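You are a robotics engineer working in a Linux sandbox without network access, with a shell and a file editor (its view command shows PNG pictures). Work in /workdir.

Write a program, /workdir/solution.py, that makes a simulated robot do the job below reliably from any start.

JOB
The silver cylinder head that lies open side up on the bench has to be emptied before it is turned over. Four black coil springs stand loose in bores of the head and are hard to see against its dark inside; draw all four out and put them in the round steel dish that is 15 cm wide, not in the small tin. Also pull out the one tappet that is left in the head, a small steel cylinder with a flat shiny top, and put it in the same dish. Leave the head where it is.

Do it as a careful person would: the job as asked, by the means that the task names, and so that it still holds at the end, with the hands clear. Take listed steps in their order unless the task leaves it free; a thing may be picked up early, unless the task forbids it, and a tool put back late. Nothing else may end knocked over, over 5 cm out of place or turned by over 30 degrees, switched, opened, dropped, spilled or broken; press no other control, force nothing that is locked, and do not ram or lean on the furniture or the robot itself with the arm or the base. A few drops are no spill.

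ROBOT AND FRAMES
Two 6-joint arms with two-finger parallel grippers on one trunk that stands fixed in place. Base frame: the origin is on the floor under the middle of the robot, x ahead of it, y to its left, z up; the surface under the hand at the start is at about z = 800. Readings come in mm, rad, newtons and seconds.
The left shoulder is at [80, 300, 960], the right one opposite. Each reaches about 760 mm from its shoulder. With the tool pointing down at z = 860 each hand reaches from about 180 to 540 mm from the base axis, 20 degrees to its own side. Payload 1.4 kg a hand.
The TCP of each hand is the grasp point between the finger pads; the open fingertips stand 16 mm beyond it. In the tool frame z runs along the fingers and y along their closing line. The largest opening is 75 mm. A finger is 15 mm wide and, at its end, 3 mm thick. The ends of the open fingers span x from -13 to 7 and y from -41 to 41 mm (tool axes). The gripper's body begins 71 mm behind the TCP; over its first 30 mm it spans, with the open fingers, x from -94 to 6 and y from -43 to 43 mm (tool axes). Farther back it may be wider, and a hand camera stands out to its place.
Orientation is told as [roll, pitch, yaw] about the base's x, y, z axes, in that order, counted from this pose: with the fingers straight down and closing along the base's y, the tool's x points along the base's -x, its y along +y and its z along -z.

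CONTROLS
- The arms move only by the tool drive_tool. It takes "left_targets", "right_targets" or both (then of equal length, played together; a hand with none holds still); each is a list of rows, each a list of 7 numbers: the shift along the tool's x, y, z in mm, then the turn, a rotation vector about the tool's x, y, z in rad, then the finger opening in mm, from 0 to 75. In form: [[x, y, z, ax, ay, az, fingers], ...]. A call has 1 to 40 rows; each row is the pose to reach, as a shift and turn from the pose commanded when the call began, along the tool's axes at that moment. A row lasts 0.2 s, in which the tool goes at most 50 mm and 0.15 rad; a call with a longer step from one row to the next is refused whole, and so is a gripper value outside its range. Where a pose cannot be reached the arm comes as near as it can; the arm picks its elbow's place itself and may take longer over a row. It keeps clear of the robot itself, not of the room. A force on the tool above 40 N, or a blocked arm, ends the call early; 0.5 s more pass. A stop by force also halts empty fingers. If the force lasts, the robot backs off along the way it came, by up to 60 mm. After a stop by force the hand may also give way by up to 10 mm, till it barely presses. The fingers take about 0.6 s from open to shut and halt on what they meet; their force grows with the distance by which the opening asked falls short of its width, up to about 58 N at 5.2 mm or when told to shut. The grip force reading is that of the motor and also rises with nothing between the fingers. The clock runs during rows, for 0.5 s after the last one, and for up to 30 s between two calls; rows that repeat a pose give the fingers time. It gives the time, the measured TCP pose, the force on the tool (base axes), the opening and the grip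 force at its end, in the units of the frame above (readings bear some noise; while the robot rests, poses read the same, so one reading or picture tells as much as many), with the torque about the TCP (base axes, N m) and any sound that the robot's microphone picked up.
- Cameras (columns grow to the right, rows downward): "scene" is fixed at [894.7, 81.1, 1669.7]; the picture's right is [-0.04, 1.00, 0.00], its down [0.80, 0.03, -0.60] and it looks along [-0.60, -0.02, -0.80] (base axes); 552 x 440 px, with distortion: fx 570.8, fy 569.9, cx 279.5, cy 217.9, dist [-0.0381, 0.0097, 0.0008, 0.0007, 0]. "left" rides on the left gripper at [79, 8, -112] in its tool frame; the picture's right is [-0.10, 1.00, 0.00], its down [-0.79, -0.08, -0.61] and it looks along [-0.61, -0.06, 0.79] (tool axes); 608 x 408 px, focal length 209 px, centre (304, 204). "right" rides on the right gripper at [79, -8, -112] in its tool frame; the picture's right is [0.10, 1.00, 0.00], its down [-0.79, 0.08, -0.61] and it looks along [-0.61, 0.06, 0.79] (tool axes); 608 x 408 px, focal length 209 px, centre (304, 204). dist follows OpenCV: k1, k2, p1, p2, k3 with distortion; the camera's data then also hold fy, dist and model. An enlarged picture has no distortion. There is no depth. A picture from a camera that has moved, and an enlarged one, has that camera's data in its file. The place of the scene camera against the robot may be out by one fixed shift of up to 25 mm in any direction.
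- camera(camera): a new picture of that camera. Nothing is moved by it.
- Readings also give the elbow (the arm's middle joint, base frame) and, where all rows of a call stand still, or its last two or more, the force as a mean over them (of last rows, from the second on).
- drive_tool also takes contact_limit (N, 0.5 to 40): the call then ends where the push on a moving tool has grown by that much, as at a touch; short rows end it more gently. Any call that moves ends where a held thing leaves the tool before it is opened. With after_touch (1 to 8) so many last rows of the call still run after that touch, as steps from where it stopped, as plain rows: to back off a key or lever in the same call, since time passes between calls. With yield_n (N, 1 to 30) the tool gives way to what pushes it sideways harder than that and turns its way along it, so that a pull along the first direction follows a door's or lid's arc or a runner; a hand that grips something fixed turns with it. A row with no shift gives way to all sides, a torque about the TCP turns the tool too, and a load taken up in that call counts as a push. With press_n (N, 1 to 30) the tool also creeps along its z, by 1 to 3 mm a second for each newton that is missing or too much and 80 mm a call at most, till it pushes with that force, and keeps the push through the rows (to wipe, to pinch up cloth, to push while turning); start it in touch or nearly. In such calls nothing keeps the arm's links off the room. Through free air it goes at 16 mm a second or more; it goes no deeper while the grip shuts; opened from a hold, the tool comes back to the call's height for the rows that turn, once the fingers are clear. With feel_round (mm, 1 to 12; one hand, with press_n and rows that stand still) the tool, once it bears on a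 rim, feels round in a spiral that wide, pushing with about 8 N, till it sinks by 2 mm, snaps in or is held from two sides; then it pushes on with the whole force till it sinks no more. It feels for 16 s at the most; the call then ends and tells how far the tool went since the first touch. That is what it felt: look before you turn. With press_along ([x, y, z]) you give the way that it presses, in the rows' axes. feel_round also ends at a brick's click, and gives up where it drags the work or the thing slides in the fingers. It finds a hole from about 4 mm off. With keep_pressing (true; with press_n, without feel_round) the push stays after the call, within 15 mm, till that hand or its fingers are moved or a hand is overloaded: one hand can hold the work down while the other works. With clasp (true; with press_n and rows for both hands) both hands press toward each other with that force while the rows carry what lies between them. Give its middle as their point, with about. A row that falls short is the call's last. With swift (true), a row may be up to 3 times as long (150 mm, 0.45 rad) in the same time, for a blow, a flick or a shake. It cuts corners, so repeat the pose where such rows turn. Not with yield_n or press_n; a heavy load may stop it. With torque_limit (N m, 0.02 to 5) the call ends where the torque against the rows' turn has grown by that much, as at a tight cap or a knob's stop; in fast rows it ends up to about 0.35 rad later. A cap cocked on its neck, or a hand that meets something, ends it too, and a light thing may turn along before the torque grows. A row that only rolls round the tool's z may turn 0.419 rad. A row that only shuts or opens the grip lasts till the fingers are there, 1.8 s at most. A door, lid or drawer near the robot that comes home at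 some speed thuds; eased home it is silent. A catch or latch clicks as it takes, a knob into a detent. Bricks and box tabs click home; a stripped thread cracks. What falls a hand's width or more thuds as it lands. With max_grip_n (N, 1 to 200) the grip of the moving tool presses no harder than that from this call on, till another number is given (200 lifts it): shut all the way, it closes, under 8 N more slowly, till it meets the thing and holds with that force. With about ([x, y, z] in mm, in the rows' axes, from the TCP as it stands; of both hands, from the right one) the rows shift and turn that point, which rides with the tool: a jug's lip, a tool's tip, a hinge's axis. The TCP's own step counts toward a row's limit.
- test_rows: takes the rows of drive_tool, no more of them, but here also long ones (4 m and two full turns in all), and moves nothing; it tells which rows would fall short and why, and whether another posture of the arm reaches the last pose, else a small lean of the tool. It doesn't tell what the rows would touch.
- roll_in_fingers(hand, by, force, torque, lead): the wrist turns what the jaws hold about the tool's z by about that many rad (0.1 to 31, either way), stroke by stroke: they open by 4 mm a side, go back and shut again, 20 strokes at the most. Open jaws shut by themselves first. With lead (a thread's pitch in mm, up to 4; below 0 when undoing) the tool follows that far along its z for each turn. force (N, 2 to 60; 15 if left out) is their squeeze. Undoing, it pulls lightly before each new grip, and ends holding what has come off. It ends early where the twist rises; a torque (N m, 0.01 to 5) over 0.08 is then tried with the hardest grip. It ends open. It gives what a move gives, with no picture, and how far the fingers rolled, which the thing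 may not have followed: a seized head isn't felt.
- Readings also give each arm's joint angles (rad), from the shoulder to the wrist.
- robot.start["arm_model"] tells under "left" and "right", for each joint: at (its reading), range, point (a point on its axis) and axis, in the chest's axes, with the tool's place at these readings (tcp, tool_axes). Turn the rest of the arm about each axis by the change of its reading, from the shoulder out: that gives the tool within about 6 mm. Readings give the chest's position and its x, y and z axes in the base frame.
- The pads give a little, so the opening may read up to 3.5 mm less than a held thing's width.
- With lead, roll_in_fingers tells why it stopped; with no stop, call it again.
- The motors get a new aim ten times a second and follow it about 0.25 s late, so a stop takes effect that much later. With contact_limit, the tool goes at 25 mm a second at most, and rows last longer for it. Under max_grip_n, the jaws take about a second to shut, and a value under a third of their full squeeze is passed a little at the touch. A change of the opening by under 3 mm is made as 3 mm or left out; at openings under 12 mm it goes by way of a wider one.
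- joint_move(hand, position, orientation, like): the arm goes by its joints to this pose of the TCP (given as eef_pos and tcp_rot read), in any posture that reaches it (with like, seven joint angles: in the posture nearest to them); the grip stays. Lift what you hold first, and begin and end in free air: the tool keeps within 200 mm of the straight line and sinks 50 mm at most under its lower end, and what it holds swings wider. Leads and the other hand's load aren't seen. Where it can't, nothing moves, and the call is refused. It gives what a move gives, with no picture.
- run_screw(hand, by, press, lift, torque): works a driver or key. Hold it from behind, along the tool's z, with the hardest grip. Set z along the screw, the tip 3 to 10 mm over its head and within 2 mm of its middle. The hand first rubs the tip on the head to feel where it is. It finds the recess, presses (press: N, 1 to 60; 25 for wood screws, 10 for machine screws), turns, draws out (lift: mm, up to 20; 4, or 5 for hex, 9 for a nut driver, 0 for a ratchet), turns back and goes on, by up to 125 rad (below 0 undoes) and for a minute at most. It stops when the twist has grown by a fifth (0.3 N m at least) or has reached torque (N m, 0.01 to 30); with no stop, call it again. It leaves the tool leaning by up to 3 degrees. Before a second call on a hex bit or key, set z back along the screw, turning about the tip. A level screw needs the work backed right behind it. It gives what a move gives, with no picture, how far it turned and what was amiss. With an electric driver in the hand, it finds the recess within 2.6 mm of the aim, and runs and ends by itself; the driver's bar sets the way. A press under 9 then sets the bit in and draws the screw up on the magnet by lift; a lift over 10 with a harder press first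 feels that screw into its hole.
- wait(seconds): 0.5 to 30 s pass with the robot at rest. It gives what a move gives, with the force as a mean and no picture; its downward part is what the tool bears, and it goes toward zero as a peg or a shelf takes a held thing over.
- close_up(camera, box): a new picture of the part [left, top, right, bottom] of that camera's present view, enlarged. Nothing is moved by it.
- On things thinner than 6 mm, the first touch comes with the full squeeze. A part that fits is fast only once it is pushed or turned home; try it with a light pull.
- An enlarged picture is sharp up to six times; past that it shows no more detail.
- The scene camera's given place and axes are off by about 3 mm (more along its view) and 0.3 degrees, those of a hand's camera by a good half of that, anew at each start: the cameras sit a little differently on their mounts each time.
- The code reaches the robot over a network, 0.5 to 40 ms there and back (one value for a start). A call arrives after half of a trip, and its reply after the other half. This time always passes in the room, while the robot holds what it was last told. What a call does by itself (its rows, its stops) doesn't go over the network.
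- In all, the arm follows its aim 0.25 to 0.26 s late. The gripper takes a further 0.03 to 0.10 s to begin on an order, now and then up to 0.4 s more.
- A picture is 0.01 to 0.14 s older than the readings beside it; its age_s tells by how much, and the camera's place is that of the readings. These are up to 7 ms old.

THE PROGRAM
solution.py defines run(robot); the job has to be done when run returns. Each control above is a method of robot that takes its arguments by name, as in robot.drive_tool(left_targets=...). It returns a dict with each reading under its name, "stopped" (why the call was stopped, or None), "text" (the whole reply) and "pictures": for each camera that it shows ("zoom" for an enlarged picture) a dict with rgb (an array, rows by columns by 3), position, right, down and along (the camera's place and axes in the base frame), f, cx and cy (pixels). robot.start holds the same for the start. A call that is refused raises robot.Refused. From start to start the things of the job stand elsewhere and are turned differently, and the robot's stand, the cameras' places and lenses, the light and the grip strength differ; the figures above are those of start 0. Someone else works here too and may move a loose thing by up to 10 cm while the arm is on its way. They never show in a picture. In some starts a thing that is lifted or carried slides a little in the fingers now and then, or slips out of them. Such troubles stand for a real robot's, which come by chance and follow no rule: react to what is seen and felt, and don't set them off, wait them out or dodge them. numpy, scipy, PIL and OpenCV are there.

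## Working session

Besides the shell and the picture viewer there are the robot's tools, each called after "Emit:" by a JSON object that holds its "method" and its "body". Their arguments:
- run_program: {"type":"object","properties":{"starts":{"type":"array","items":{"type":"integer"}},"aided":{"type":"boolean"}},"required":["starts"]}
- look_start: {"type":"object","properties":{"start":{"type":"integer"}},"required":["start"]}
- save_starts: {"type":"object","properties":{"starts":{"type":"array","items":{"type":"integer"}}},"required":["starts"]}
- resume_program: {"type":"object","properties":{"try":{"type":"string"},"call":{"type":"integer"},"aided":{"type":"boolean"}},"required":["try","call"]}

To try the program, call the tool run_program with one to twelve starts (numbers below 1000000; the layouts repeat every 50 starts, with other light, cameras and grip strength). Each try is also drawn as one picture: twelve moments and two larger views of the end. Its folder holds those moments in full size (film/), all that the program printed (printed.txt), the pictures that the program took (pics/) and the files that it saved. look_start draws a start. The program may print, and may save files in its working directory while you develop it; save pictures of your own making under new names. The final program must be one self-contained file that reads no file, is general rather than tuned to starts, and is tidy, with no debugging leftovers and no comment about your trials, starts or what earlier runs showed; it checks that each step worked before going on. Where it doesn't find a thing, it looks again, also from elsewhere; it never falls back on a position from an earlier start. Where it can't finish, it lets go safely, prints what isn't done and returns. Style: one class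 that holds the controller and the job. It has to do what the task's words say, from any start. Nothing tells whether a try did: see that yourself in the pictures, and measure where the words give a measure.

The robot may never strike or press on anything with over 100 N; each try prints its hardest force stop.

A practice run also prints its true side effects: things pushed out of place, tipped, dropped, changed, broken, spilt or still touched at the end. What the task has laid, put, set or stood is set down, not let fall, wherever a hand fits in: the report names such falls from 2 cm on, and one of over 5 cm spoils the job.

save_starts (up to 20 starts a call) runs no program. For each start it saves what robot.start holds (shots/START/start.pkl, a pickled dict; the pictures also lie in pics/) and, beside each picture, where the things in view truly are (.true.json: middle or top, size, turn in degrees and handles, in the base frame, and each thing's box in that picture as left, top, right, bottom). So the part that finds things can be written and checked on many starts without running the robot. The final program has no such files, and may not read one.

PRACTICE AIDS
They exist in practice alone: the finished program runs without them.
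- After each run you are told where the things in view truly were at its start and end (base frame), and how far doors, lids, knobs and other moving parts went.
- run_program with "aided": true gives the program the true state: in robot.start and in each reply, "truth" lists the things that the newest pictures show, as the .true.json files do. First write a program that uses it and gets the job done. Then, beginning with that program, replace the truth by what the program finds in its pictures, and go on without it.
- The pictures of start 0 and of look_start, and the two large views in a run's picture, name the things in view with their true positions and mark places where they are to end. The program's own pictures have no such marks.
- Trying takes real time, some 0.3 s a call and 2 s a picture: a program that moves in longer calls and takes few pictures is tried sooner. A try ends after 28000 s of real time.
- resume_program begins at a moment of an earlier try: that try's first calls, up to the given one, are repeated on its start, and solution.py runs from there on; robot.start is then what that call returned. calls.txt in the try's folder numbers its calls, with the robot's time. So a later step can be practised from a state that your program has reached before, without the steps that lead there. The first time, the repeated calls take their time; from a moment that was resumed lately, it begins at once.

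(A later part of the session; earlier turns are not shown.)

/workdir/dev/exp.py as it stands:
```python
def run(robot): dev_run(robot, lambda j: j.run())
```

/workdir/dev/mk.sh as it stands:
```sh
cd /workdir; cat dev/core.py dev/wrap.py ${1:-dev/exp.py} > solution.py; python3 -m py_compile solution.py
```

```bash
cd /workdir; sed -n 420,930p dev/core.py
```

```text
    if not 0.75 < scale < 1.33:
        return None
    return (view.position + ahead * distance * scale + (across * middle * scale + along * tip) @ [side, axis],
            along @ [side, axis])


class HeadEmptier:
    """The right hand draws the parts out of the head; the left takes them over and stands them in the dish."""

    def __init__(self, robot):
        self.robot = robot
        self.state = robot.start
        self.arms = {hand: self.make_arm(hand) for hand in ("left", "right")}
        self.head_axes = self.head_origin = self.dish = None
        self.bore_grey, self.bore_shine = np.ones(len(BORES)), np.zeros(len(BORES))
        self.failed_grasps = []
        self.due = [SPRING] * SPRING.count + [TAPPET] * TAPPET.count
        self.spots = list(SPOTS)

    # ------------------------------------------------------------ kinematics

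    def make_arm(self, hand):
        model, joints = self.state["arm_model"][hand], [0, 1, 3, 4, 5, 6]
        chest = np.array(self.state["chest position"])
        return SimpleNamespace(
            at=np.array(model["at"])[joints], limits=np.array(model["range"])[joints],
            points=np.array(model["point"])[joints] + chest, axes=unit(np.array(model["axis"])[joints]),
            tcp=np.array(model["tcp"]) + chest,
            tool=Rotation.from_matrix(np.array(model["tool_axes"]).T).as_matrix(),
            command=self.reading(hand), opening=75., load=None, camera=None,
            shift=np.zeros(3), twist=np.eye(3))

    def forward(self, hand, angles):
        arm = self.arms[hand]
        rotation, offset, axes, points = np.eye(3), np.zeros(3), [], []
        for axis, point, angle in zip(arm.axes, arm.points, angles - arm.at):
            axes.append(rotation @ axis)
            points.append(rotation @ point + offset)
            joint = turn(axis * angle)
            offset = offset + rotation @ (point - joint @ point)
            rotation = rotation @ joint
        tcp = rotation @ arm.tcp + offset
        return tcp, rotation @ arm.tool, np.vstack([np.cross(axes, tcp - points).T, np.transpose(axes)])

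    def inverse(self, hand, position, axes):
        """Joint angles for a pose and their least room to a limit; the room is below 0 if there are none."""
        arm, scale = self.arms[hand], np.repeat([1., 200.], 3)
        low, high = arm.limits.T
        low = np.maximum(low, [-9, -9, 0.5, -9, -9, -9])
        angles = np.array([self.bearing(hand, position), 0.8, 1.6, 0., 1.57, 0.])
        for _ in range(50):
            tcp, tool, slopes = self.forward(hand, angles)
            error = np.r_[position - tcp, turn_vector(axes @ tool.T)] * scale
            if np.linalg.norm(error) < 0.1:
                return angles, min((angles - low).min(), (high - angles).min())
            slopes = slopes * scale[:, None]
            step = np.linalg.solve(slopes.T @ slopes + 25 * np.eye(6), slopes.T @ error)
            angles = np.clip(angles + step * min(1, 0.4 / np.abs(step).max()), low - 0.2, high + 0.2)
        return angles, -1.

    def bearing(self, hand, point):
        offset = point - self.arms[hand].points[0]
        return np.arctan2(offset[1], offset[0])

    def reaches(self, hand, axes, *positions):
        arm = self.arms[hand]
        return all(self.inverse(hand, position - arm.shift, arm.twist.T @ axes)[1] > 0.15 for position in positions)

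    def within_reach(self, hand, position, axes):
        """The position, drawn back toward the shoulder as far as it takes to reach it."""
        nearer = (position - back * heading(self.bearing(hand, position)) for back in range(0, 120, 4))
        return next((place for place in nearer if self.reaches(hand, axes, place)), position)

    # ------------------------------------------------------------ motion

    def reading(self, hand):
        axes = Rotation.from_euler("xyz", self.state[hand + "_tcp_rot"]).as_matrix() @ TOOL_DOWN
        return np.array(self.state[hand + "_eef_pos"], float), axes

    def pose(self, hand):
        """Where the tool truly is: the reading, corrected by what its camera last saw."""
        arm, (position, axes) = self.arms[hand], self.reading(hand)
        return position + arm.shift, arm.twist @ axes

    def play(self, hand, path, **options):
        """Command a list of poses, and make sure that nothing was hit or lost on the way."""
        arm, self.moved_last = self.arms[hand], hand
        for first in range(0, len(path), 40):
            poses, (origin, frame) = path[first:first + 40], arm.command
            rows = [[*map(float, np.r_[(position - origin) @ frame, turn_vector(frame.T @ axes)]), arm.opening]
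                    for position, axes in poses]
            self.state = self.robot.drive_tool(**{hand + "_targets": rows}, **options)
            cut_short = self.state["stopped"] or "out of reach" in self.state["text"]
            arm.command = self.reading(hand) if cut_short else poses[-1]
            self.check_loads()
            if self.state["stopped"] and not options:
                raise RuntimeError(self.state["stopped"])
            if cut_short:
                return

    def check_loads(self):
        for hand, arm in self.arms.items():
            if arm.load and self.state[hand + "_opening"] < arm.load.part.radius:
                part, arm.load = arm.load.part, None
                raise RuntimeError(f"a {part.name} slipped out of the {hand} hand")

    def route(self, hand, position, axes):
        """Poses that lead the command to a pose by turning all joints evenly."""
        start, end = (self.inverse(hand, *pose)[0] for pose in (self.arms[hand].command, (position, axes)))
        count = 3 + int(max(np.abs(end - start).sum() / 0.16, np.abs(end - start).max() / 0.06))
        return [self.forward(hand, start + (end - start) * share)[:2] for share in eased(count)]

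    def travel(self, hand, position, axes):
        arm = self.arms[hand]
        self.play(hand, self.route(hand, position - arm.shift, arm.twist.T @ axes))

    def move(self, hand, position, axes, pace=12.):
        """Lead the tool along a straight line, by about pace mm a row."""
        arm = self.arms[hand]
        origin, frame = arm.command
        self.nudge(hand, position - arm.shift - origin, turn_vector(arm.twist.T @ axes @ frame.T), pace)

    def nudge(self, hand, offset, swing=np.zeros(3), pace=12.):
        origin, frame = self.arms[hand].command
        count = 1 + int(1.3 * max(np.linalg.norm(offset), 250 * np.linalg.norm(swing)) / pace)
        self.play(hand, [(origin + offset * share, turn(swing * share) @ frame) for share in eased(count)])

    def rise(self, hand, height):
        position, axes = self.pose(hand)
        self.nudge(hand, self.within_reach(hand, position + height * UP, axes) - position, pace=10.)

    def close_in(self, hand, miss, way, gap):
        """Step to gap short of the goal, but never back along way: the joints jump where they reverse."""
        self.nudge(hand, miss - way * min(gap, miss @ way), pace=7.)

    def fingertip(self, hand):
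        position, axes = self.pose(hand)
        return position + axes @ FINGERTIP

    def set_fingers(self, hand, opening):
        arm = self.arms[hand]
        arm.opening = float(opening)
        self.play(hand, [arm.command] * 2)
        return self.state[hand + "_opening"]

    def grip(self, hand, part):
        """Shut the fingers; tells whether something as wide as the part is between them."""
        return -4.5 < self.set_fingers(hand, 0) - 2 * part.radius < 3

    def release(self, hand):
        arm = self.arms[hand]
        part, arm.load = arm.load.part, None
        self.set_fingers(hand, 2 * part.radius + 12)

    # ------------------------------------------------------------ looking

    def settle(self, hand):
        """Wait until the arm has come to rest, so that a picture and the readings agree."""
        for _ in range(5):
            before = self.state[hand + "_joint angles"]
            self.state = self.robot.wait(seconds=0.5)
            self.note("settle", 1000 * np.abs(np.subtract(self.state[hand + "_joint angles"], before)).max())
            if np.abs(np.subtract(self.state[hand + "_joint angles"], before)).max() < 0.004:
                break
        self.check_loads()

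    def look(self, camera, box=None):
        if camera in self.arms:
            self.settle(self.moved_last)
        if box is None:
            view = make_view(self.robot.camera(camera=camera)["pictures"][camera])
        else:
            view = make_view(self.robot.close_up(camera=camera, box=[int(v) for v in box])["pictures"]["zoom"])
        if camera in self.arms:
            arm, (position, axes) = self.arms[camera], self.reading(camera)
            view.in_tool = arm.camera or ((view.position - position) @ axes, axes.T @ view.axes)
            position, axes = self.pose(camera)
            view.position, view.axes = position + axes @ view.in_tool[0], axes @ view.in_tool[1]
            if arm.camera:
                hide_hand(view, position, axes, self.state[camera + "_opening"])
        return view

    def calibrate_camera(self, hand):
        """Find where the camera sits on its mount, from the outline of the fingers against the room."""
        best, found = 0., None
        for tilt, azimuth in ((1.65, 0.3), (1.85, 0.), (1.4, 0.15)):
            self.travel(hand, np.array([430., np.sign(self.arms[hand].tcp[1]) * 260., 1100.]), attitude(azimuth, tilt))
            view = self.look(hand, (204, 140, 404, 274))
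            points, tangent, inward = finger_outline(self.state[hand + "_opening"])
            place, axes = view.in_tool

            def outline(x):
                return (points - place - x) @ axes, tangent @ axes, inward @ axes

            offset, _, share = fit_outline(view, outline, np.zeros(3), [4.] * 3, (24, 16, 10, 6, 4, 3, 2.5))
            self.note("mount", hand, offset, share)
            if share >= best:
                best, found = share, (place + offset, axes)
            if share > 0.5:
                break
        self.arms[hand].camera = found

    def aim_camera(self, hand, target, height, swing=1.):
        """Bring the hand's camera to a height over target where the fingers do not hide it."""
        azimuth = swing * self.bearing(hand, target)
        for tilt in np.arange(0.3, 1.3, 0.05):
            axes = attitude(azimuth, tilt)
            position = (target + height * (UP - np.tan(tilt + 0.24) * heading(azimuth))
                        - axes @ self.arms[hand].camera[0])
            if self.reaches(hand, axes, position):
                self.travel(hand, position, axes)
                return

    def look_closely(self, hand, points):
        """An enlarged picture that takes in the points, as far as the camera sees them."""
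        place, axes = self.arms[hand].camera
        position, tool = self.pose(hand)
        lens = self.robot.start["pictures"][hand]
        size = np.array(np.shape(lens["rgb"])[1::-1])
        in_camera = ((points - position) @ tool - place) @ axes
        at = in_camera[:, :2] / np.maximum(in_camera[:, 2:], 1.) * lens["f"] + [lens["cx"], lens["cy"]]
        span = size * np.clip((np.ptp(at, axis=0) / size).max(), 0.2, 1)
        corner = np.clip((at.min(0) + at.max(0) - span) / 2, 0, size - span)
        return self.look(hand, np.r_[corner, corner + span])

    def anchor(self, hand, fit, height):
        """The pose of a level thing of known height; it corrects the readings of the hand that saw it."""
        arm, (position, axes) = self.arms[hand], self.reading(hand)
        camera = axes @ arm.camera[1]
        arm.twist = turn(np.cross(camera @ fit.axes[:, 2], UP))
        origin = position + arm.twist @ (axes @ arm.camera[0] + camera @ fit.origin)
        arm.shift = (height - origin[2]) * UP
        self.note("anchor", hand, fit.support, fit.share, origin, np.degrees(turn_vector(arm.twist)))
        return arm.twist @ camera @ fit.axes, origin + arm.shift

    def on_head(self, points):
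        return self.head_origin + points @ self.head_axes.T

    def sight_head(self, slack, least_share):
        """Find the head within about slack of where it was last seen, or anywhere in the picture."""
        view = self.look("right")
        places = [(self.head_axes, self.head_origin)] if slack else head_places(view)
        fit = max((locate_head(view, *place, slack or 10.) for place in places), key=lambda fit: fit.support)
        if fit.support < 35 or fit.share < least_share:
            self.note("no head", fit.support, fit.share)
            return False
        self.head_axes, self.head_origin = self.anchor("right", fit, GASKET_Z)
        return True

    def find_head(self):
        for x, y in ((560, -180), (470, -200), (680, -150), (560, 0), (560, -380)):
            self.aim_camera("right", np.array([x, y, GASKET_Z]), 260, 0.5)
            if self.sight_head(None, 0.28):
                return
        raise RuntimeError("the cylinder head is not to be seen")

    def survey(self, side):
        """Look into the bores in one half of the head."""
        middle = np.array([48., 88. * side, -10.])
        self.aim_camera("right", self.on_head(middle), 190, 0.5)
        if not self.sight_head(10., 0.36):
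            self.head_origin = None
            raise RuntimeError("the cylinder head is not where it was")
        corners = np.array([[x, y, 0] for x in (-85, 85) for y in (-95, 95)])
        view = self.look_closely("right", self.on_head(middle + corners))
        for index, bore in enumerate(BORES):
            if bore[1] * side > 0:
                looks = bore_looks(view, self.head_axes, self.head_origin, bore)
                if np.isfinite(looks).all():
                    self.bore_grey[index], self.bore_shine[index] = looks
        self.note("bores", (100 * self.bore_grey).round(), (100 * self.bore_shine).round())

    def contents(self):
        """The part in each bore that holds one: an empty bore is grey, a spring dark, a tappet's top bright."""
        return {index: TAPPET if shine > 0.42 else SPRING
                for index, (grey, shine) in enumerate(zip(self.bore_grey, self.bore_shine))
                if shine > 0.42 or grey < 0.17}

    def sight_dish(self):
        view = self.look("left")
        places = list(dish_places(view)) + ([] if self.dish is None else [self.dish])
        fit = max((locate_dish(view, place, pitch) for place in places for pitch in (-0.1, -0.05, 0., 0.05, 0.1)),
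                  key=lambda fit: fit.support)
        if fit.support < 35 or fit.share < 0.38:
            self.note("no dish", fit.support, fit.share)
            return False
        self.dish = self.anchor("left", fit, DISH_RIM_Z)[1]
        return True

    def find_dish(self):
        for x, y in ((520, 240), (680, 240), (420, 330), (620, 420), (560, 80)):
            self.aim_camera("left", np.array([x, y, DISH_RIM_Z]), 320)
            if self.sight_dish():
                return
        raise RuntimeError("the dish is not to be seen")

    def look_into_dish(self):
        self.aim_camera("left", self.dish, 215)
        if not self.sight_dish():
            self.find_dish()
            self.aim_camera("left", self.dish, 215)
            self.sight_dish()
        return self.look_closely("left", self.dish + 100 * heading(np.arange(12) * np.pi / 6))

    def note(self, *values):
        pass

    # ------------------------------------------------------------ drawing a part out

    def plan_grasp(self, part, index):
        """The fingertip's goal and the tool's axes, in the head's frame, that leave the most room."""
        others = [(*BORES[k][:2], BORE_FLOOR + other.length, other.radius)
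                  for k, other in self.contents().items() if k != index]
        posts = np.vstack([HEAD_POSTS, *others])
        near = posts[np.linalg.norm(posts[:, :2] - BORES[index][:2], axis=1) < 80]
        fingers, camera = finger_points(part.opening) - FINGERTIP, self.arms["right"].camera[0] - FINGERTIP
        ahead = self.head_axes.T @ heading(self.bearing("right", self.on_head(BORES[index])))
        grasps = []
        for swing in np.arange(-1.12, 1.13, 0.08):
            azimuth = np.arctan2(ahead[1], ahead[0]) + swing
            goal = BORES[index] + (BORE_FLOOR + part.length - part.draw) * UP - 2 * heading(azimuth)
            for tilt in np.arange(0.45, 1.11, 0.05):
                axes = attitude(azimuth, tilt)
                room = min(clearance(goal + fingers @ axes.T, near), clearance(goal + [axes @ camera], posts) - 15)
                doubt = sum(np.linalg.norm(axes - failed) < 0.2 for k, failed in self.failed_grasps if k == index)
                grasps.append((min(room, 2.4) - tilt - abs(swing) - 0.7 * doubt, goal, axes, room, azimuth, tilt))
        for _, goal, axes, room, azimuth, tilt in sorted(grasps, key=lambda grasp: -grasp[0]):
            position = self.on_head(goal - axes @ FINGERTIP)
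            if room > 0 and self.reaches("right", self.head_axes @ axes, position, position + 45 * UP):
                self.note("grasp", index, room, azimuth, tilt)
                return goal, axes
        raise RuntimeError(f"a {part.name} is out of the fingers' reach")

    def reach_into_bore(self, part, goal, axes):
        """Bring the open fingers down round the part; tells whether they got deep enough."""
        def miss():
            return self.on_head(goal) - self.fingertip("right")

        def sight(slack):
            if not self.sight_head(slack, 0.22):
                raise RuntimeError("the cylinder head is not where it was")

        def above(height, back):
            position, tool = self.on_head(goal - axes @ FINGERTIP) + (clear + height) * UP, self.head_axes @ axes
            return self.within_reach("right", position - back * heading(self.bearing("right", position)), tool), tool

        clear = max(BORE_FLOOR + part.length, 0) + 5 - goal[2]
        self.arms["right"].opening = part.opening
        self.travel("right", *above(50, 15))
        sight(5.)
        self.move("right", *above(30, 3))
        for gap in (18, 12, 8, 5, 3):
            self.close_in("right", miss(), -UP, clear + gap)
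            if gap > 10:
                sight(3.)
            self.note("hover", -miss(), clear)
            if gap < 15 and np.linalg.norm(miss()[:2]) < 1.3:
                break
        for gap in (clear, 9, 3, 0):
            self.close_in("right", miss() * [0.6, 0.8, 1], -UP, gap)
            self.note("down", -miss(), self.state["right_ft_force"])
        if -miss()[2] > 2.5:
            self.close_in("right", miss() * UP, -UP, 0)
            self.note("down", -miss(), self.state["right_ft_force"])
        return -miss()[2] < 0.45 * part.draw

    def draw_out(self, part, index):
        goal, axes = self.plan_grasp(part, index)
        if not (self.reach_into_bore(part, goal, axes) and self.grip("right", part)):
            self.failed_grasps.append((index, axes))
            self.set_fingers("right", part.opening)
            raise RuntimeError(f"the fingers did not get hold of a {part.name}")
        position, axes = self.pose("right")
        self.note("grip", self.state["right_opening"], self.fingertip("right") - self.on_head(goal))
        self.arms["right"].load = SimpleNamespace(
            part=part, end=(self.on_head(BORES[index] + BORE_FLOOR * UP) - position) @ axes, way=-UP @ axes,
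            source=(position, axes))
        self.nudge("right", 42 * UP, pace=8.)
        self.rise("right", 28.)

    def pick(self):
        """Draw out the next part that is due; tells whether the head still held one."""
        if self.head_origin is None:
            self.find_head()
        for side in (1, -1):
            self.survey(side)
            found = [index for index, part in self.contents().items()
                     if part is self.due[0] and BORES[index][1] * side > 0]
            if found:
                self.draw_out(self.due[0], max(found, key=lambda index: BORES[index][1]))
                return True
        return False

    # ------------------------------------------------------------ passing it on

    def hand_over(self):
        left, right = self.arms["left"], self.arms["right"]
        held, part = right.load, right.load.part
        giving = holding(PASS_WAY, RIGHT_LEAN, np.arctan2(held.way[0], held.way[2]))
        taking = holding(-PASS_WAY, LEFT_LEAN, TAKE_TILT)
        way = unit(PASS_WAY + 0.7 * LEFT_LEAN)
        self.travel("right", MEETING - 120 * way - giving @ held.end, giving)
        left.opening = 70.
        self.travel("left", MEETING - part.take * PASS_WAY + LEFT_LEAN - taking @ FINGERTIP, taking)
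        box = (184, 50, 424, 211)
        empty = self.look("left", box)
        axes = self.pose("left")[1] @ taking.T
        goal = self.fingertip("left") + axes @ (part.take * PASS_WAY - LEFT_LEAN)
        self.move("right", goal - 30 * way - axes @ giving @ held.end, axes @ giving, 20.)
        for step, gap in enumerate((14, 5) + (0,) * 10):
            position, frame = self.pose("right")
            found = find_part_end(self.look("left", box), empty, part, position + frame @ held.end, -frame @ held.way)
            self.note("offer", found and (found[0] - position) @ frame - held.end, found and found[1] @ frame,
                      found and (found[0] - goal) @ axes @ np.column_stack([PASS_WAY, LEFT_LEAN, RIGHT_LEAN]))
            if found:
                held.end = (found[0] - position) @ frame
            miss = goal - position - frame @ held.end
            if found and np.linalg.norm(miss) < 2.5 + 0.3 * step:
                if self.grip("left", part):
                    break
                self.set_fingers("left", 70)
            self.close_in("right", miss, way, gap)
        else:
            self.nudge("right", -70 * PASS_WAY)
            raise RuntimeError(f"the left hand could not take the {part.name} over")
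        self.note("take", self.state["left_opening"], self.state["right_opening"])
        left.load, right.load = SimpleNamespace(part=part), None
        self.set_fingers("right", 2 * part.radius + 22)
        self.nudge("right", -70 * PASS_WAY)

    # ------------------------------------------------------------ setting it down

    def plan_setting(self, part):
        """The fingertip's goal, as an offset from the dish, and the tool's axes for the next spot."""
        azimuth = self.bearing("left", self.dish)
        distance = np.linalg.norm((self.dish - self.arms["left"].points[0])[:2])
        outward, across = self.spots[0]
        goal = ((outward - np.clip(distance - 660, 0, 14)) * heading(azimuth) + across * heading(azimuth + np.pi / 2)
                + (part.length - part.take - DISH_DEPTH - 1) * UP)
        for tilt in np.arange(TAKE_TILT, 1.25, 0.03):
            axes = attitude(azimuth, tilt)
            position = self.dish + goal - axes @ FINGERTIP
            if self.reaches("left", axes, position, position + 60 * UP):
                self.note("spot", self.dish + goal, tilt)
                return goal, axes
        raise RuntimeError("the dish is out of reach")

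    def set_down(self):
        part = self.arms["left"].load.part
        self.look_into_dish()
        goal, axes = self.plan_setting(part)
        seen_at = self.dish
        self.travel("left", self.within_reach("left", self.dish + goal + 75 * UP - axes @ FINGERTIP, axes), axes)
        if not self.sight_dish() or np.linalg.norm(self.dish - seen_at) > 20:
            raise RuntimeError("the dish is not where it was")
        for gap in (30, 8, 0):
            self.close_in("left", self.dish + goal - self.fingertip("left"), -UP, gap)
            self.note("lower", self.fingertip("left") - self.dish - goal, self.state["left_ft_force"])
        self.release("left")
        self.due.remove(part)
        self.spots.pop(0)
        self.nudge("left", 60 * UP, pace=10.)
        self.look_into_dish()

    # ------------------------------------------------------------ the job

    def advance(self):
        if self.arms["left"].load:
            self.set_down()
        elif self.arms["right"].load:
            self.hand_over()
        elif not self.pick():
            raise RuntimeError(f"no {self.due[0].name} is to be seen")

    def back_off(self):
        for hand in ("right", "left"):
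            rise = GASKET_Z + 50 - self.fingertip(hand)[2]
            if rise > 10:
                self.nudge(hand, min(rise, 35) * UP, pace=10.)
                self.rise(hand, max(rise - 35, 0))

    def run(self):
        for hand in ("right", "left"):
            self.nudge(hand, np.array([-20., 0., 90.]), pace=25.)
            self.calibrate_camera(hand)
        self.find_dish()
        setbacks = 0
        while self.due and setbacks < 7:
            try:
                self.advance()
            except RuntimeError as trouble:
                print(trouble)
                self.note("TROUBLE", trouble)
                setbacks += 1
                if "slipped" in str(trouble):
                    self.look("scene")
                    self.look("left")
                    self.look("right")
                self.back_off()
        self.survey(1)
        self.survey(-1)
        print("left:", [part.name for part in self.due], self.contents())


def run(robot):
    HeadEmptier(robot).run()
```

```bash
cd /workdir; cat dev/rep.py; cat dev/rp.py; cat runs/015_start53/notes.txt | head -120; ls runs/015_start53
```

```text
import sys,glob,re,numpy as np
for f in sorted(glob.glob(f'/workdir/runs/{sys.argv[1]}_*/notes.txt')):
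    L=open(f).read().split('\n'); print(f.split('/')[-2],end=': ')
    num=lambda l:[float(x) for x in re.findall(r'-?\d+\.?\d*',l.split(' ',3)[3])]
    G=np.array([num(l) for l in L if ' grip ' in l and 'TEXT' not in l]); 
    O=[num(L[i-1])[-3:] for i,l in enumerate(L) if ' take ' in l and 'TEXT' not in l and 'TROUBLE' not in l]
    print('grips',len(G),'maxerr',np.abs(G[:,1:]).max(0) if len(G) else '','offers',sum(' offer ' in l for l in L),'None',sum(' offer None' in l for l in L),'maxmiss',np.abs(O).max(0) if O else '')
    for l in L:
        if re.search('TROUBLE|TEXT|no head|no dish|Error|LOOSE',l) and 'heard: pop' not in l: print('    ',l[:150])
import pickle,numpy as np,sys,cv2
from types import SimpleNamespace
import core
from core import *
np.set_printoptions(precision=1,suppress=True,linewidth=200)
def load(run): return pickle.load(open(f'/workdir/runs/{run}/log.pkl','rb'))
def jobat(e):
    j=HeadEmptier.__new__(HeadEmptier); J=e['job']
    j.state=J['state']; j.arms={h:SimpleNamespace(**m) for h,m in J['arms'].items()}; j.head_axes,j.head_origin=J['head']; j.dish=J.get('dish')
    j.robot=SimpleNamespace(camera=lambda **k:{'pictures':e['pics']},close_up=lambda **k:{'pictures':e['pics']})
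    j.note=lambda *v:print(*v); j.settle=lambda *a:0; j.moved_last=0
    return j
def viewat(e):
    j=jobat(e); return j,j.look(e['kw']['camera'],e['kw'].get('box'))
def show(ims,cols,out='/workdir/dev/v.png',sc=1.):
    ims=[cv2.resize(i if i.ndim==3 else np.dstack([i]*3),None,fx=sc,fy=sc,interpolation=cv2.INTER_AREA if sc<1 else cv2.INTER_LINEAR) for i in ims]
    H=max(i.shape[0] for i in ims);W=max(i.shape[1] for i in ims); rows=-(-len(ims)//cols)
    M=np.zeros((rows*H,cols*W,3),np.uint8)
    for k,i in enumerate(ims): M[k//cols*H:k//cols*H+i.shape[0],k%cols*W:k%cols*W+i.shape[1]]=i
    cv2.imwrite(out,M[:,:,::-1])
3 t=9.1 mount right [-0.7  2.7 -1.6] 0.73
6 t=18.4 mount left [-0.3 -1.4  2.3] 0.73
8 t=26.4 anchor left 101.95 0.60 [487.7 202.8 846.6] [0.3 3.8 0. ]
10 t=34.2 anchor right 277.95 0.52 [ 533.7 -167.5  930.7] [0.37 0.14 0.  ]
12 t=41.1 anchor right 295.24 0.61 [ 534.8 -168.1  931.3] [0.13 0.26 0.  ]
13 t=41.1 bores [100. 100. 100. 100.   8.   6.   6.  29. 100. 100. 100. 100.  32.  30.  27.  33.] [ 0.  0.  0.  0. 16. 17.  9. 69.  0.  0.  0.  0. 13. 13. 14. 12.]
13 t=41.1 grasp 6 2.36 0.38 0.50
15 t=44.0 anchor right 205.08 0.57 [ 534.8 -167.6  931.1] [0.04 0.3  0.  ]
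18 t=47.1 anchor right 177.13 0.54 [ 535.  -167.6  931.2] [-0.09  0.41  0.  ]
18 t=47.1 hover [ 2.8 -0.1 39.6] 19.00
20 t=48.6 anchor right 136.21 0.47 [ 534.7 -167.4  931.9] [-0.12  0.46  0.  ]
20 t=48.6 hover [-0.2 -0.7 14.5] 19.00
21 t=49.9 down [-0.3 -0.6 14.4] [ 1.   0.8 -0.7]
22 t=50.8 down [ 1.   0.2 11.3] [9.4 4.5 2.6]
23 t=51.8 down [-0.74  0.93  0.54] [9.  3.7 1.9]
24 t=52.5 down [-0.44  0.83  0.34] [5.4 2.2 2. ]
25 t=53.6 grip 23.00 [-0.4  1.5  2.1]
33 t=76.9 offer [ 6.5  2.  -9.7] [-0.44 -0.   -0.9 ] [-32.3 -15.3 -12.4]
35 t=78.5 offer [-1.02  1.81 -0.7 ] [-0.43 -0.   -0.9 ] [-12.3  -8.3   1. ]
37 t=79.5 offer [-0.28 -1.51  0.94] [-0.44 -0.   -0.9 ] [-3.3 -3.5  0. ]
39 t=80.3 offer [ 0.21 -0.91  0.32] [-0.44 -0.   -0.9 ] [-0.23  0.19 -0.23]
40 t=81.7 take 23.00 23.00
45 t=95.5 anchor left 123.16 0.68 [493.  197.7 847.1] [0.1 3.3 0. ]
46 t=95.5 spot [518.3 170.1 834.5] 0.70
48 t=99.5 anchor left 74.23 0.66 [496.4 194.2 850.1] [0.7 2.5 0. ]
49 t=101.9 lower [-0.  -3.3 38.5] [-0.1  0.7  1.4]
50 t=103.6 lower [ 1.3 -1.   8.5] [-0.1 -1.4  2.3]
51 t=104.5 lower [-0.61  0.39  0.06] [ 1.4 -1.6  1.7]
55 t=111.7 anchor left 121.93 0.68 [493.8 197.1 848. ] [0.2 2.9 0. ]
58 t=117.5 anchor right 266.81 0.58 [ 534.6 -168.4  931.4] [0.22 0.23 0.  ]
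59 t=117.5 bores [100. 100. 100. 100.   7.   7.  22.  27. 100. 100. 100. 100.  30.  31.  28.  31.] [ 0.  0.  0.  0. 13. 17. 18. 68.  0.  0.  0.  0. 16. 13. 14. 14.]
59 t=117.5 grasp 5 2.41 0.84 0.55
61 t=121.7 anchor right 203.56 0.60 [ 535.1 -170.1  930.8] [-0.17  0.69  0.  ]
64 t=124.7 anchor right 147.89 0.49 [ 535.3 -170.2  930.7] [-0.41  0.8   0.  ]
64 t=124.7 hover [ 0.6 -0.  38.2] 19.00
66 t=126.2 anchor right 141.49 0.49 [ 535.  -170.2  930.8] [-0.35  0.8   0.  ]
66 t=126.2 hover [ 1.8  0.3 31.4] 19.00
67 t=127.5 hover [-0.6 -0.1 21.5] 19.00
68 t=128.2 down [ 0.4  0.3 19.9] [2.4 0.9 1.5]
69 t=129.3 down [-0.2  0.5  5.8] [4.3 1.  2.5]
70 t=130.0 down [-0.7 -0.1  2.6] [3.6 1.7 1.8]
71 t=130.7 down [ 0.7 -0.2  2.1] [-1.3  0.4  0.1]
72 t=131.8 grip 21.60 [0.4 0.3 2.3]
80 t=153.9 offer [ 6.1 -1.8 -8.7] [-0.5  -0.   -0.87] [-30.2 -20.6 -11.9]
82 t=155.6 offer [-0.9  -0.13  0.28] [-0.49 -0.   -0.87] [-12.6  -7.9   1.9]
84 t=156.6 offer [-0.13 -1.79  0.37] [-0.52 -0.   -0.86] [-3.7 -4.5 -0.1]
86 t=157.6 offer [-0.05 -0.71  0.17] [-0.52 -0.   -0.86] [-0.86 -0.    0.21]
87 t=159.2 take 21.80 21.30
92 t=172.7 anchor left 115.71 0.64 [493.9 197.8 847.8] [0.2 2.9 0. ]
93 t=172.7 spot [528.8 211.2 834.5] 0.70
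95 t=176.8 anchor left 75.81 0.63 [498.1 197.3 849.6] [0.3 2.1 0. ]
96 t=179.1 lower [ 1.6  0.8 40.6] [-0.4  0.   1.1]
97 t=181.0 lower [0.3 0.7 7.9] [-0.2 -0.1  2.1]
98 t=181.9 lower [0.72 0.36 0.56] [-0.4 -0.8  1.9]
102 t=189.1 anchor left 116.89 0.65 [493.7 195.3 848.1] [0.1 2.9 0. ]
105 t=194.9 anchor right 279.40 0.60 [ 534.7 -168.4  931.5] [0.16 0.24 0.  ]
106 t=194.9 bores [100. 100. 100. 100.   7.  21.  20.  27. 100. 100. 100. 100.  30.  35.  27.  32.] [ 0.  0.  0.  0. 12. 19. 17. 68.  0.  0.  0.  0. 14. 14. 14. 13.]
106 t=194.9 grasp 4 2.39 0.30 0.45
108 t=197.7 anchor right 271.70 0.59 [ 533.9 -170.7  930.7] [0.04 0.34 0.  ]
111 t=200.9 anchor right 197.31 0.52 [ 533.9 -170.9  930.6] [0.03 0.21 0.  ]
111 t=200.9 hover [ 0.2 -0.4 33.9] 19.00
113 t=202.5 anchor right 193.43 0.52 [ 533.7 -170.8  930.8] [-0.07  0.39  0.  ]
113 t=202.5 hover [-0.6 -0.7 27.2] 19.00
114 t=204.2 down [ 0.4 -0.3 19.6] [3.2 2.2 2. ]
115 t=205.1 down [-0.3 -0.6  4.2] [6.3 1.4 1.8]
116 t=205.8 down [-0.3 -0.5  4. ] [1.8 1.2 0.9]
117 t=206.5 down [ 0.26 -0.19  1.23] [4.2 1.5 1. ]
118 t=207.6 grip 22.70 [0.83 0.07 0.73]
126 t=228.4 offer [ 5.9 -0.5 -8. ] [-0.4  -0.01 -0.92] [-30.4 -17.2 -11. ]
128 t=230.0 offer [-0.96  0.79 -0.29] [-0.39 -0.01 -0.92] [-13.4  -9.4   0.6]
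130 t=231.2 offer [ 0.3 -5.1  1.5] [-0.43 -0.01 -0.9 ] [-2.8 -8.   0.6]
132 t=232.2 offer [-0.16  0.36  0.65] [-0.4  -0.01 -0.92] [ 1.5   1.74 -0.81]
133 t=233.4 take 23.20 22.70
138 t=246.9 anchor left 110.73 0.62 [493.7 197.5 848.3] [0.1 3.  0. ]
139 t=246.9 spot [483.2 161.9 834.5] 0.70
141 t=251.0 anchor left 84.46 0.60 [494.7 193.7 849.7] [0.6 2.7 0. ]
142 t=253.5 lower [ 1.1 -1.9 40.2] [-1.7  0.6  1.9]
143 t=255.2 lower [-0.2 -0.8  7.6] [ 0.8 -0.5  1.7]
144 t=256.1 lower [ 0.05  0.33 -1.32] [ 0.4 -0.3  0.9]
148 t=263.5 anchor left 108.76 0.60 [494.4 197.  848.2] [-0.   2.6  0. ]
151 t=269.5 anchor right 283.77 0.60 [ 534.4 -168.4  932.1] [0.17 0.4  0.  ]
152 t=269.5 bores [100. 100. 100. 100.  27.  23.  19.  27. 100. 100. 100. 100.  35.  34.  32.  31.] [ 0.  0.  0.  0. 22. 20. 17. 68.  0.  0.  0.  0. 14. 14. 14. 14.]
154 t=272.5 anchor right 303.57 0.58 [ 531.4 -172.   930.1] [0.27 0.25 0.  ]
155 t=272.5 bores [26. 25. 20.  9. 27. 23. 19. 27. 32. 31. 36. 30. 35. 34. 32. 31.] [25. 19. 20. 17. 22. 20. 17. 68. 18. 20. 24. 22. 14. 14. 14. 14.]
155 t=272.5 grasp 3 2.46 0.43 0.45
157 t=275.5 anchor right 235.38 0.54 [ 532.  -168.5  930.3] [0.08 0.55 0.  ]
160 t=278.6 anchor right 208.63 0.50 [ 532.4 -168.8  929.9] [0.05 0.51 0.  ]
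160 t=278.6 hover [ 3.1  0.6 39.2] 19.00
162 t=280.1 anchor right 175.44 0.46 [ 532.2 -169.9  930.6] [-0.11  0.64  0.  ]
162 t=280.1 hover [ 0.2  0.  20.5] 19.00
163 t=281.5 down [-1.1  0.6 17. ] [ 0.6 -1.  -0.7]
164 t=282.5 down [-0.6  0.5  9.8] [5.3 1.  1.5]
165 t=283.4 down [-0.5  0.9  3.4] [6.1 1.7 1.7]
166 t=284.1 down [0.22 0.49 1.86] [5.3 1.  3. ]
167 t=285.2 grip 23.00 [0.35 0.51 1.66]
175 t=306.2 offer [ 6.3 -1.3 -7.2] [-0.4  -0.   -0.92] [-28.3 -19.7  -9.8]
177 t=307.7 offer [-1.4  2.  -0.7] [-0.39 -0.   -0.92] [-14.6  -6.5  -0.4]
179 t=308.9 offer [-0.1 -2.9  1.2] [-0.39 -0.   -0.92] [-2.3 -5.4  1.3]
181 t=309.9 offer [ 0.39 -0.89  0.82] [-0.4  -0.   -0.92] [ 1.1  0.9 -2.2]
182 t=311.3 take 23.00 23.00
187 t=324.4 anchor left 104.30 0.58 [494.1 197.5 848. ] [-0.   2.9  0. ]
188 t=324.4 spot [500.7 233.9 834.5] 0.70
190 t=328.5 anchor left 78.57 0.51 [496.5 199.1 849.5] [0.5 2.8 0. ]
191 t=330.9 lower [ 0.8  0.4 37.6] [ 1.2 -1.   1.4]
192 t=332.6 lower [0.6 0.4 9.2] [ 1.4 -1.   1.9]
193 t=333.5 lower [-0.07  0.74 -0.56] [ 0.5 -0.2  1.2]
197 t=340.7 anchor left 107.26 0.60 [494.8 195.  848.5] [-0.1  2.4  0. ]
200 t=346.6 anchor right 282.96 0.60 [ 534.4 -168.2  932.2] [0.17 0.4  0.  ]
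201 t=346.6 bores [26. 25. 20.  9. 27. 23. 21. 21. 32. 31. 36. 30. 38. 36. 31. 31.] [25. 19. 20. 17. 21. 19. 16. 67. 18. 20. 24. 22. 14. 13. 14. 13.]
201 t=346.6 grasp 7 2.49 1.00 0.70
203 t=350.6 anchor right 138.50 0.61 [ 536.5 -168.1  931.4] [-0.42  1.    0.  ]
206 t=353.4 anchor right 100.83 0.45 [ 536.2 -169.   931.7] [-0.36  1.2   0.  ]
206 t=353.4 hover [ 1.3  2.  42.1] 25.00
208 t=354.5 anchor right 94.48 0.44 [ 536.4 -168.8  932.4] [-0.4   1.11  0.  ]
208 t=354.5 hover [-1.  -1.  29.9] 25.00
209 t=355.4 hover [-0.9 -1.1 29. ] 25.00
210 t=356.1 hover [-0.2 -0.8 30.1] 25.00
211 t=356.8 down [ 1.5  1.4 30.1] [-5.8 -2.5 -0.1]
212 t=358.1 down [-0.4  0.3  6.1] [2.4 2.1 1.4]
213 t=358.9 down [ 0.3 -0.1  4.4] [1.2 0.2 1. ]
calls.txt
film
film.png
log.pkl
notes.txt
pics
printed.txt
solution.py
```

```bash
cd /workdir; python3 - <<'E'
s=open('dev/core.py').read()
s=s.replace("""        self.failed_grasps = []
""","""        self.failed_grasps = []
        self.moved_last = "right"
""",1)
open('dev/core.py','w').write(s)
E
bash dev/mk.sh; cat runs/015_start58/printed.txt
```

```text
the left hand could not take the spring over
the left hand could not take the spring over
the left hand could not take the spring over
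the left hand could not take the spring over
the left hand could not take the spring over
the left hand could not take the spring over
the left hand could not take the spring over
left: ['spring', 'spring', 'tappet'] {3: namespace(name='spring', count=4, radius=11.4, length=43.0, draw=14.0, take=21.0, opening=31.0), 7: namespace(name='tappet', count=1, radius=13.9, length=24.0, draw=9.0, take=15.0, opening=34.0)}
```

Emit:
{"method": "run_program", "body": {"starts": [51,58,55,100], "aided": true}}

```text
start 51: the program ran to its end; ended at 528 s after 338 calls; force stops 0; side effects: none; picture: runs/016_start51/film.png
truly, at the start (base frame, mm): valve spring middle [583.0, -196.0, 916.0], turned -90.0 degrees; spring dish top [597.0, 214.0, 814.0], turned 25.0 degrees; valve spring middle [583.0, -142.0, 916.0], turned -90.0 degrees; valve spring middle [583.0, -108.0, 916.0], turned -90.0 degrees; valve spring middle [583.0, -56.0, 916.0], turned -90.0 degrees; number one tappet middle [582.0, -21.0, 907.0], turned -90.0 degrees; spring dish middle [597.0, 214.0, 821.0], turned 25.0 degrees; twin-cam cylinder head middle [588.0, -170.0, 880.0], turned -90.0 degrees
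truly, at the end (base frame, mm): valve spring middle [599.0, 253.0, 835.0], turned -162.0 degrees; spring dish top [597.0, 214.0, 814.0], turned 25.0 degrees; valve spring middle [591.0, 176.0, 835.0], turned -174.0 degrees; valve spring middle [631.0, 231.0, 835.0], turned 171.0 degrees; valve spring middle [627.0, 187.0, 835.0], turned -168.0 degrees; number one tappet middle [571.0, 219.0, 826.0], turned -124.0 degrees; spring dish middle [597.0, 214.0, 821.0], turned 25.0 degrees; twin-cam cylinder head middle [588.0, -170.0, 880.0], turned -90.0 degrees; stripped engine middle [958.0, -428.0, 1102.0], turned -115.0 degrees; oil tin middle [945.0, 305.0, 820.0], turned -90.0 degrees; flywheel middle [968.0, -377.0, 965.0], turned to -0.0 degrees (shut 0.0, open 360.0)
truly, parts that move: flywheel turns from 0 (shut) to 360 (open) degrees: -0 at the start, -0 to -0 on the way, -0 at the end
left: [] {}

start 58: the program ran to its end; ended at 520 s after 492 calls; force stops 0; side effects: spring is still touched; picture: runs/016_start58/film.png
truly, at the start (base frame, mm): valve spring middle [533.0, -246.0, 916.0], turned -90.0 degrees; spring dish top [473.0, 205.0, 814.0], turned -169.0 degrees; valve spring middle [533.0, -192.0, 916.0], turned -90.0 degrees; valve spring middle [533.0, -158.0, 916.0], turned -90.0 degrees; valve spring middle [533.0, -106.0, 916.0], turned -90.0 degrees; number one tappet middle [532.0, -71.0, 907.0], turned -90.0 degrees; spring dish middle [473.0, 205.0, 821.0], turned -169.0 degrees; twin-cam cylinder head middle [538.0, -220.0, 880.0], turned -90.0 degrees
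truly, at the end (base frame, mm): valve spring middle [533.0, -246.0, 916.0], turned -90.0 degrees; spring dish top [473.0, 205.0, 814.0], turned -169.0 degrees; valve spring middle [537.0, -296.0, 1025.0], turned -95.0 degrees; valve spring middle [510.0, 219.0, 835.0], turned 171.0 degrees; valve spring middle [496.0, 178.0, 835.0], turned -172.0 degrees; number one tappet middle [532.0, -71.0, 907.0], turned -90.0 degrees; twin-cam cylinder head middle [538.0, -220.0, 880.0], turned -90.0 degrees; stripped engine middle [908.0, -478.0, 1102.0], turned -115.0 degrees; flywheel middle [918.0, -427.0, 965.0], turned to -0.0 degrees (shut 0.0, open 360.0); spring dish middle [473.0, 205.0, 821.0], turned -169.0 degrees
truly, parts that move: flywheel turns from 0 (shut) to 360 (open) degrees: -0 at the start, -0 to -0 on the way, -0 at the end
the left hand could not take the spring over
the left hand could not take the spring over
the left hand could not take the spring over
the left hand could not take the spring over
the left hand could not take the spring over
the left hand could not take the spring over
the left hand could not take the spring over
left: ['spring', 'spring', 'tappet'] {3: namespace(name='spring', count=4, radius=11.4, length=43.0, draw=14.0, take=21.0, opening=31.0), 7: namespace(name='tappet', count=1, radius=13.9, length=24.0, draw=9.0, take=15.0, opening=34.0)}

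start 55: the program ran to its end; ended at 549 s after 369 calls; force stops 0; side effects: none; picture: runs/016_start55/film.png
truly, at the start (base frame, mm): valve spring middle [533.0, -146.0, 916.0], turned -90.0 degrees; spring dish top [523.0, 295.0, 814.0], turned -174.0 degrees; valve spring middle [533.0, -92.0, 916.0], turned -90.0 degrees; valve spring middle [533.0, -58.0, 916.0], turned -90.0 degrees; valve spring middle [533.0, -6.0, 916.0], turned -90.0 degrees; number one tappet middle [532.0, 29.0, 907.0], turned -90.0 degrees; spring dish middle [523.0, 295.0, 821.0], turned -174.0 degrees; twin-cam cylinder head middle [538.0, -120.0, 880.0], turned -90.0 degrees
truly, at the end (base frame, mm): valve spring middle [528.0, 336.0, 835.0], turned -150.0 degrees; spring dish top [523.0, 295.0, 814.0], turned -174.0 degrees; valve spring middle [523.0, 258.0, 835.0], turned -163.0 degrees; valve spring middle [553.0, 318.0, 835.0], turned -135.0 degrees; valve spring middle [558.0, 271.0, 835.0], turned -154.0 degrees; number one tappet middle [501.0, 297.0, 826.0], turned -124.0 degrees; spring dish middle [523.0, 295.0, 821.0], turned -174.0 degrees; twin-cam cylinder head middle [538.0, -120.0, 880.0], turned -90.0 degrees; stripped engine middle [908.0, -378.0, 1102.0], turned -115.0 degrees; flywheel middle [918.0, -327.0, 965.0], turned to -0.0 degrees (shut 0.0, open 360.0); oil tin middle [895.0, 355.0, 820.0], turned -90.0 degrees
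truly, parts that move: flywheel turns from 0 (shut) to 360 (open) degrees: -0 at the start, -0 to -0 on the way, -0 at the end
left: [] {}

start 100: the program ran to its end; ended at 520 s after 344 calls; force stops 0; side effects: none; picture: runs/016_start100/film.png
truly, at the start (base frame, mm): valve spring middle [533.0, -146.0, 916.0], turned -90.0 degrees; spring dish top [497.0, 301.0, 814.0], turned 178.0 degrees; valve spring middle [533.0, -92.0, 916.0], turned -90.0 degrees; valve spring middle [533.0, -58.0, 916.0], turned -90.0 degrees; valve spring middle [533.0, -6.0, 916.0], turned -90.0 degrees; number one tappet middle [532.0, 29.0, 907.0], turned -90.0 degrees; spring dish middle [497.0, 301.0, 821.0], turned 178.0 degrees; twin-cam cylinder head middle [538.0, -120.0, 880.0], turned -90.0 degrees
truly, at the end (base frame, mm): valve spring middle [496.0, 341.0, 835.0], turned -155.0 degrees; spring dish top [497.0, 301.0, 814.0], turned 179.0 degrees; valve spring middle [495.0, 263.0, 835.0], turned -157.0 degrees; valve spring middle [533.0, 323.0, 835.0], turned -138.0 degrees; valve spring middle [528.0, 278.0, 835.0], turned -162.0 degrees; number one tappet middle [469.0, 304.0, 826.0], turned -121.0 degrees; spring dish middle [497.0, 301.0, 821.0], turned 179.0 degrees; twin-cam cylinder head middle [538.0, -120.0, 880.0], turned -90.0 degrees; stripped engine middle [908.0, -378.0, 1102.0], turned -115.0 degrees; flywheel middle [918.0, -327.0, 965.0], turned to -0.0 degrees (shut 0.0, open 360.0)
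truly, parts that move: flywheel turns from 0 (shut) to 360 (open) degrees: -0 at the start, -0 to -0 on the way, -0 at the end
left: [] {}
```

```bash
cd /workdir; python3 dev/rep.py 016 | head -40; grep -v settle runs/016_start58/notes.txt | awk '/grip 2/{c++} c>=3' | head -50; grep -h settle runs/016_*/notes.txt | awk '{print $4}' | sort -n | awk '{a[NR]=$1} END{print NR, a[int(NR*.5)], a[int(NR*.8)], a[int(NR*.9)], a[int(NR*.97)], a[NR]}'
```

```text
016_start100: grips 5 maxerr [1.16 0.45 2.2 ] offers 22 None 0 maxmiss [1.49 1.96 0.61]
016_start51: grips 5 maxerr [0.68 0.86 2.3 ] offers 20 None 0 maxmiss [1.4 2.1 1.7]
016_start55: grips 5 maxerr [0.95 0.84 1.63] offers 31 None 0 maxmiss [2.4 2.9 1.8]
016_start58: grips 3 maxerr [0.44 0.34 0.45] offers 97 None 73 maxmiss [4.  0.8 3. ]
     204 TEXT right hand out of reach, approached as far as the arm can: row 2 (row 2: the arm can't take that pose from this posture; short by 6.0 mm and 
     207 TEXT right hand out of reach, approached as far as the arm can: row 1 (row 1: the arm can't take that pose from this posture; short by 5.0 mm and 
     210 TEXT right hand out of reach, approached as far as the arm can: row 2 (row 2: the arm can't take that pose from this posture; short by 8.0 mm and 
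     221 TEXT right hand out of reach, approached as far as the arm can: row 4 (row 4: the arm can't take that pose from this posture; short by 11.0 mm and
     221 t=309.9 TROUBLE the left hand could not take the spring over
     263 TEXT right hand out of reach, approached as far as the arm can: row 1 (row 1: the arm can't take that pose from this posture; short by 3.0 mm and 
     264 TEXT right hand out of reach, approached as far as the arm can: row 3 (row 3: the arm can't take that pose from this posture; short by 10.0 mm and
     264 t=341.7 TROUBLE the left hand could not take the spring over
     306 TEXT right hand out of reach, approached as far as the arm can: row 5 (row 5: the arm can't take that pose from this posture; short by 12.0 mm and
     306 t=373.1 TROUBLE the left hand could not take the spring over
     350 TEXT right hand out of reach, approached as far as the arm can: row 1 (row 1: the arm can't take that pose from this posture; short by 6.0 mm and 
     350 t=405.8 TROUBLE the left hand could not take the spring over
     395 TEXT right hand out of reach, approached as far as the arm can: row 3 (row 3: the arm can't take that pose from this posture; short by 7.0 mm and 
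     395 t=441.1 TROUBLE the left hand could not take the spring over
     439 TEXT right hand out of reach, approached as far as the arm can: row 2 (row 2: the arm can't take that pose from this posture; short by 8.0 mm and 
     439 t=474.2 TROUBLE the left hand could not take the spring over
     482 TEXT right hand out of reach, approached as far as the arm can: row 2 (row 2: the arm can't take that pose from this posture; short by 8.0 mm and 
     482 t=506.3 TROUBLE the left hand could not take the spring over
171 t=254.0 grip 23.10 [-0.44  0.04  0.22]
181 t=277.2 offer [-32.8  -1.2  11. ] [-0.41 -0.   -0.91] [-31.9 -22.5  31.9]
184 t=280.4 offer [-3.1  6.5 -1.9] [-0.4  -0.   -0.92] [-21.1  -4.7  23. ]
187 t=283.2 offer [ 0.02  0.29 -0.97] [-0.4  -0.01 -0.92] [ 2.4  1.2 -9.7]
190 t=285.2 offer [1.01 0.21 0.21] [-0.4  -0.01 -0.92] [ 2.4  2.6 -9.9]
193 t=287.2 offer [  2.6 -24.6   3.7] [-0.41 -0.   -0.91] [  7.5 -23.3  -0.3]
196 t=289.8 offer [  1.7 -10.    2.5] [-0.4  -0.   -0.92] [ 5.5 -8.3 -3. ]
199 t=291.8 offer [  5.  -27.2   5.7] [-0.41 -0.   -0.91] [  7.4 -26.2  -0.2]
203 t=295.6 offer [  2.4 -31.8   6.1] [-0.4  -0.   -0.92] [  8.6 -34.4   2.9]
204 TEXT right hand out of reach, approached as far as the arm can: row 2 (row 2: the arm can't take that pose from this posture; short by 6.0 mm and 0.0 rad)
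206 t=297.6 offer [-2.7 11.9 -1.8] [-0.33 -0.01 -0.94] [  4.8 -17.6   1.5]
207 TEXT right hand out of reach, approached as far as the arm can: row 1 (row 1: the arm can't take that pose from this posture; short by 5.0 mm and 0.0 rad)
209 t=299.4 offer [0.13 0.02 0.01] [-0.33 -0.01 -0.94] [  4.7 -17.4   1.4]
210 TEXT right hand out of reach, approached as far as the arm can: row 2 (row 2: the arm can't take that pose from this posture; short by 8.0 mm and 0.0 rad)
213 t=302.4 offer [-2. 18. -3.] [-0.33 -0.01 -0.94] [ 1.3  3.2 -1.6]
219 t=307.8 offer None None None
221 TEXT right hand out of reach, approached as far as the arm can: row 4 (row 4: the arm can't take that pose from this posture; short by 11.0 mm and 0.0 rad)
221 t=309.9 TROUBLE the left hand could not take the spring over
228 t=318.1 offer None None None
231 t=320.6 offer None None None
234 t=322.6 offer None None None
237 t=324.4 offer None None None
240 t=326.2 offer None None None
243 t=328.0 offer None None None
246 t=329.8 offer None None None
249 t=331.6 offer None None None
252 t=333.4 offer None None None
256 t=336.2 offer None None None
259 t=338.0 offer None None None
262 t=339.8 offer None None None
263 TEXT right hand out of reach, approached as far as the arm can: row 1 (row 1: the arm can't take that pose from this posture; short by 3.0 mm and 0.0 rad)
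264 TEXT right hand out of reach, approached as far as the arm can: row 3 (row 3: the arm can't take that pose from this posture; short by 10.0 mm and 0.0 rad)
264 t=341.7 TROUBLE the left hand could not take the spring over
271 t=349.7 offer None None None
274 t=352.1 offer None None None
277 t=354.4 offer None None None
280 t=356.2 offer None None None
283 t=358.0 offer None None None
286 t=359.9 offer None None None
289 t=361.7 offer None None None
292 t=363.6 offer None None None
295 t=365.4 offer None None None
298 t=367.2 offer None None None
301 t=369.0 offer None None None
304 t=370.8 offer None None None
306 TEXT right hand out of reach, approached as far as the arm can: row 5 (row 5: the arm can't take that pose from this posture; short by 12.0 mm and 0.0 rad)
306 t=373.1 TROUBLE the left hand could not take the spring over
313 t=381.3 offer None None None
316 t=383.7 offer None None None
319 t=385.7 offer None None None
426 0.00 2.00 2.00 5.00 13.00
```

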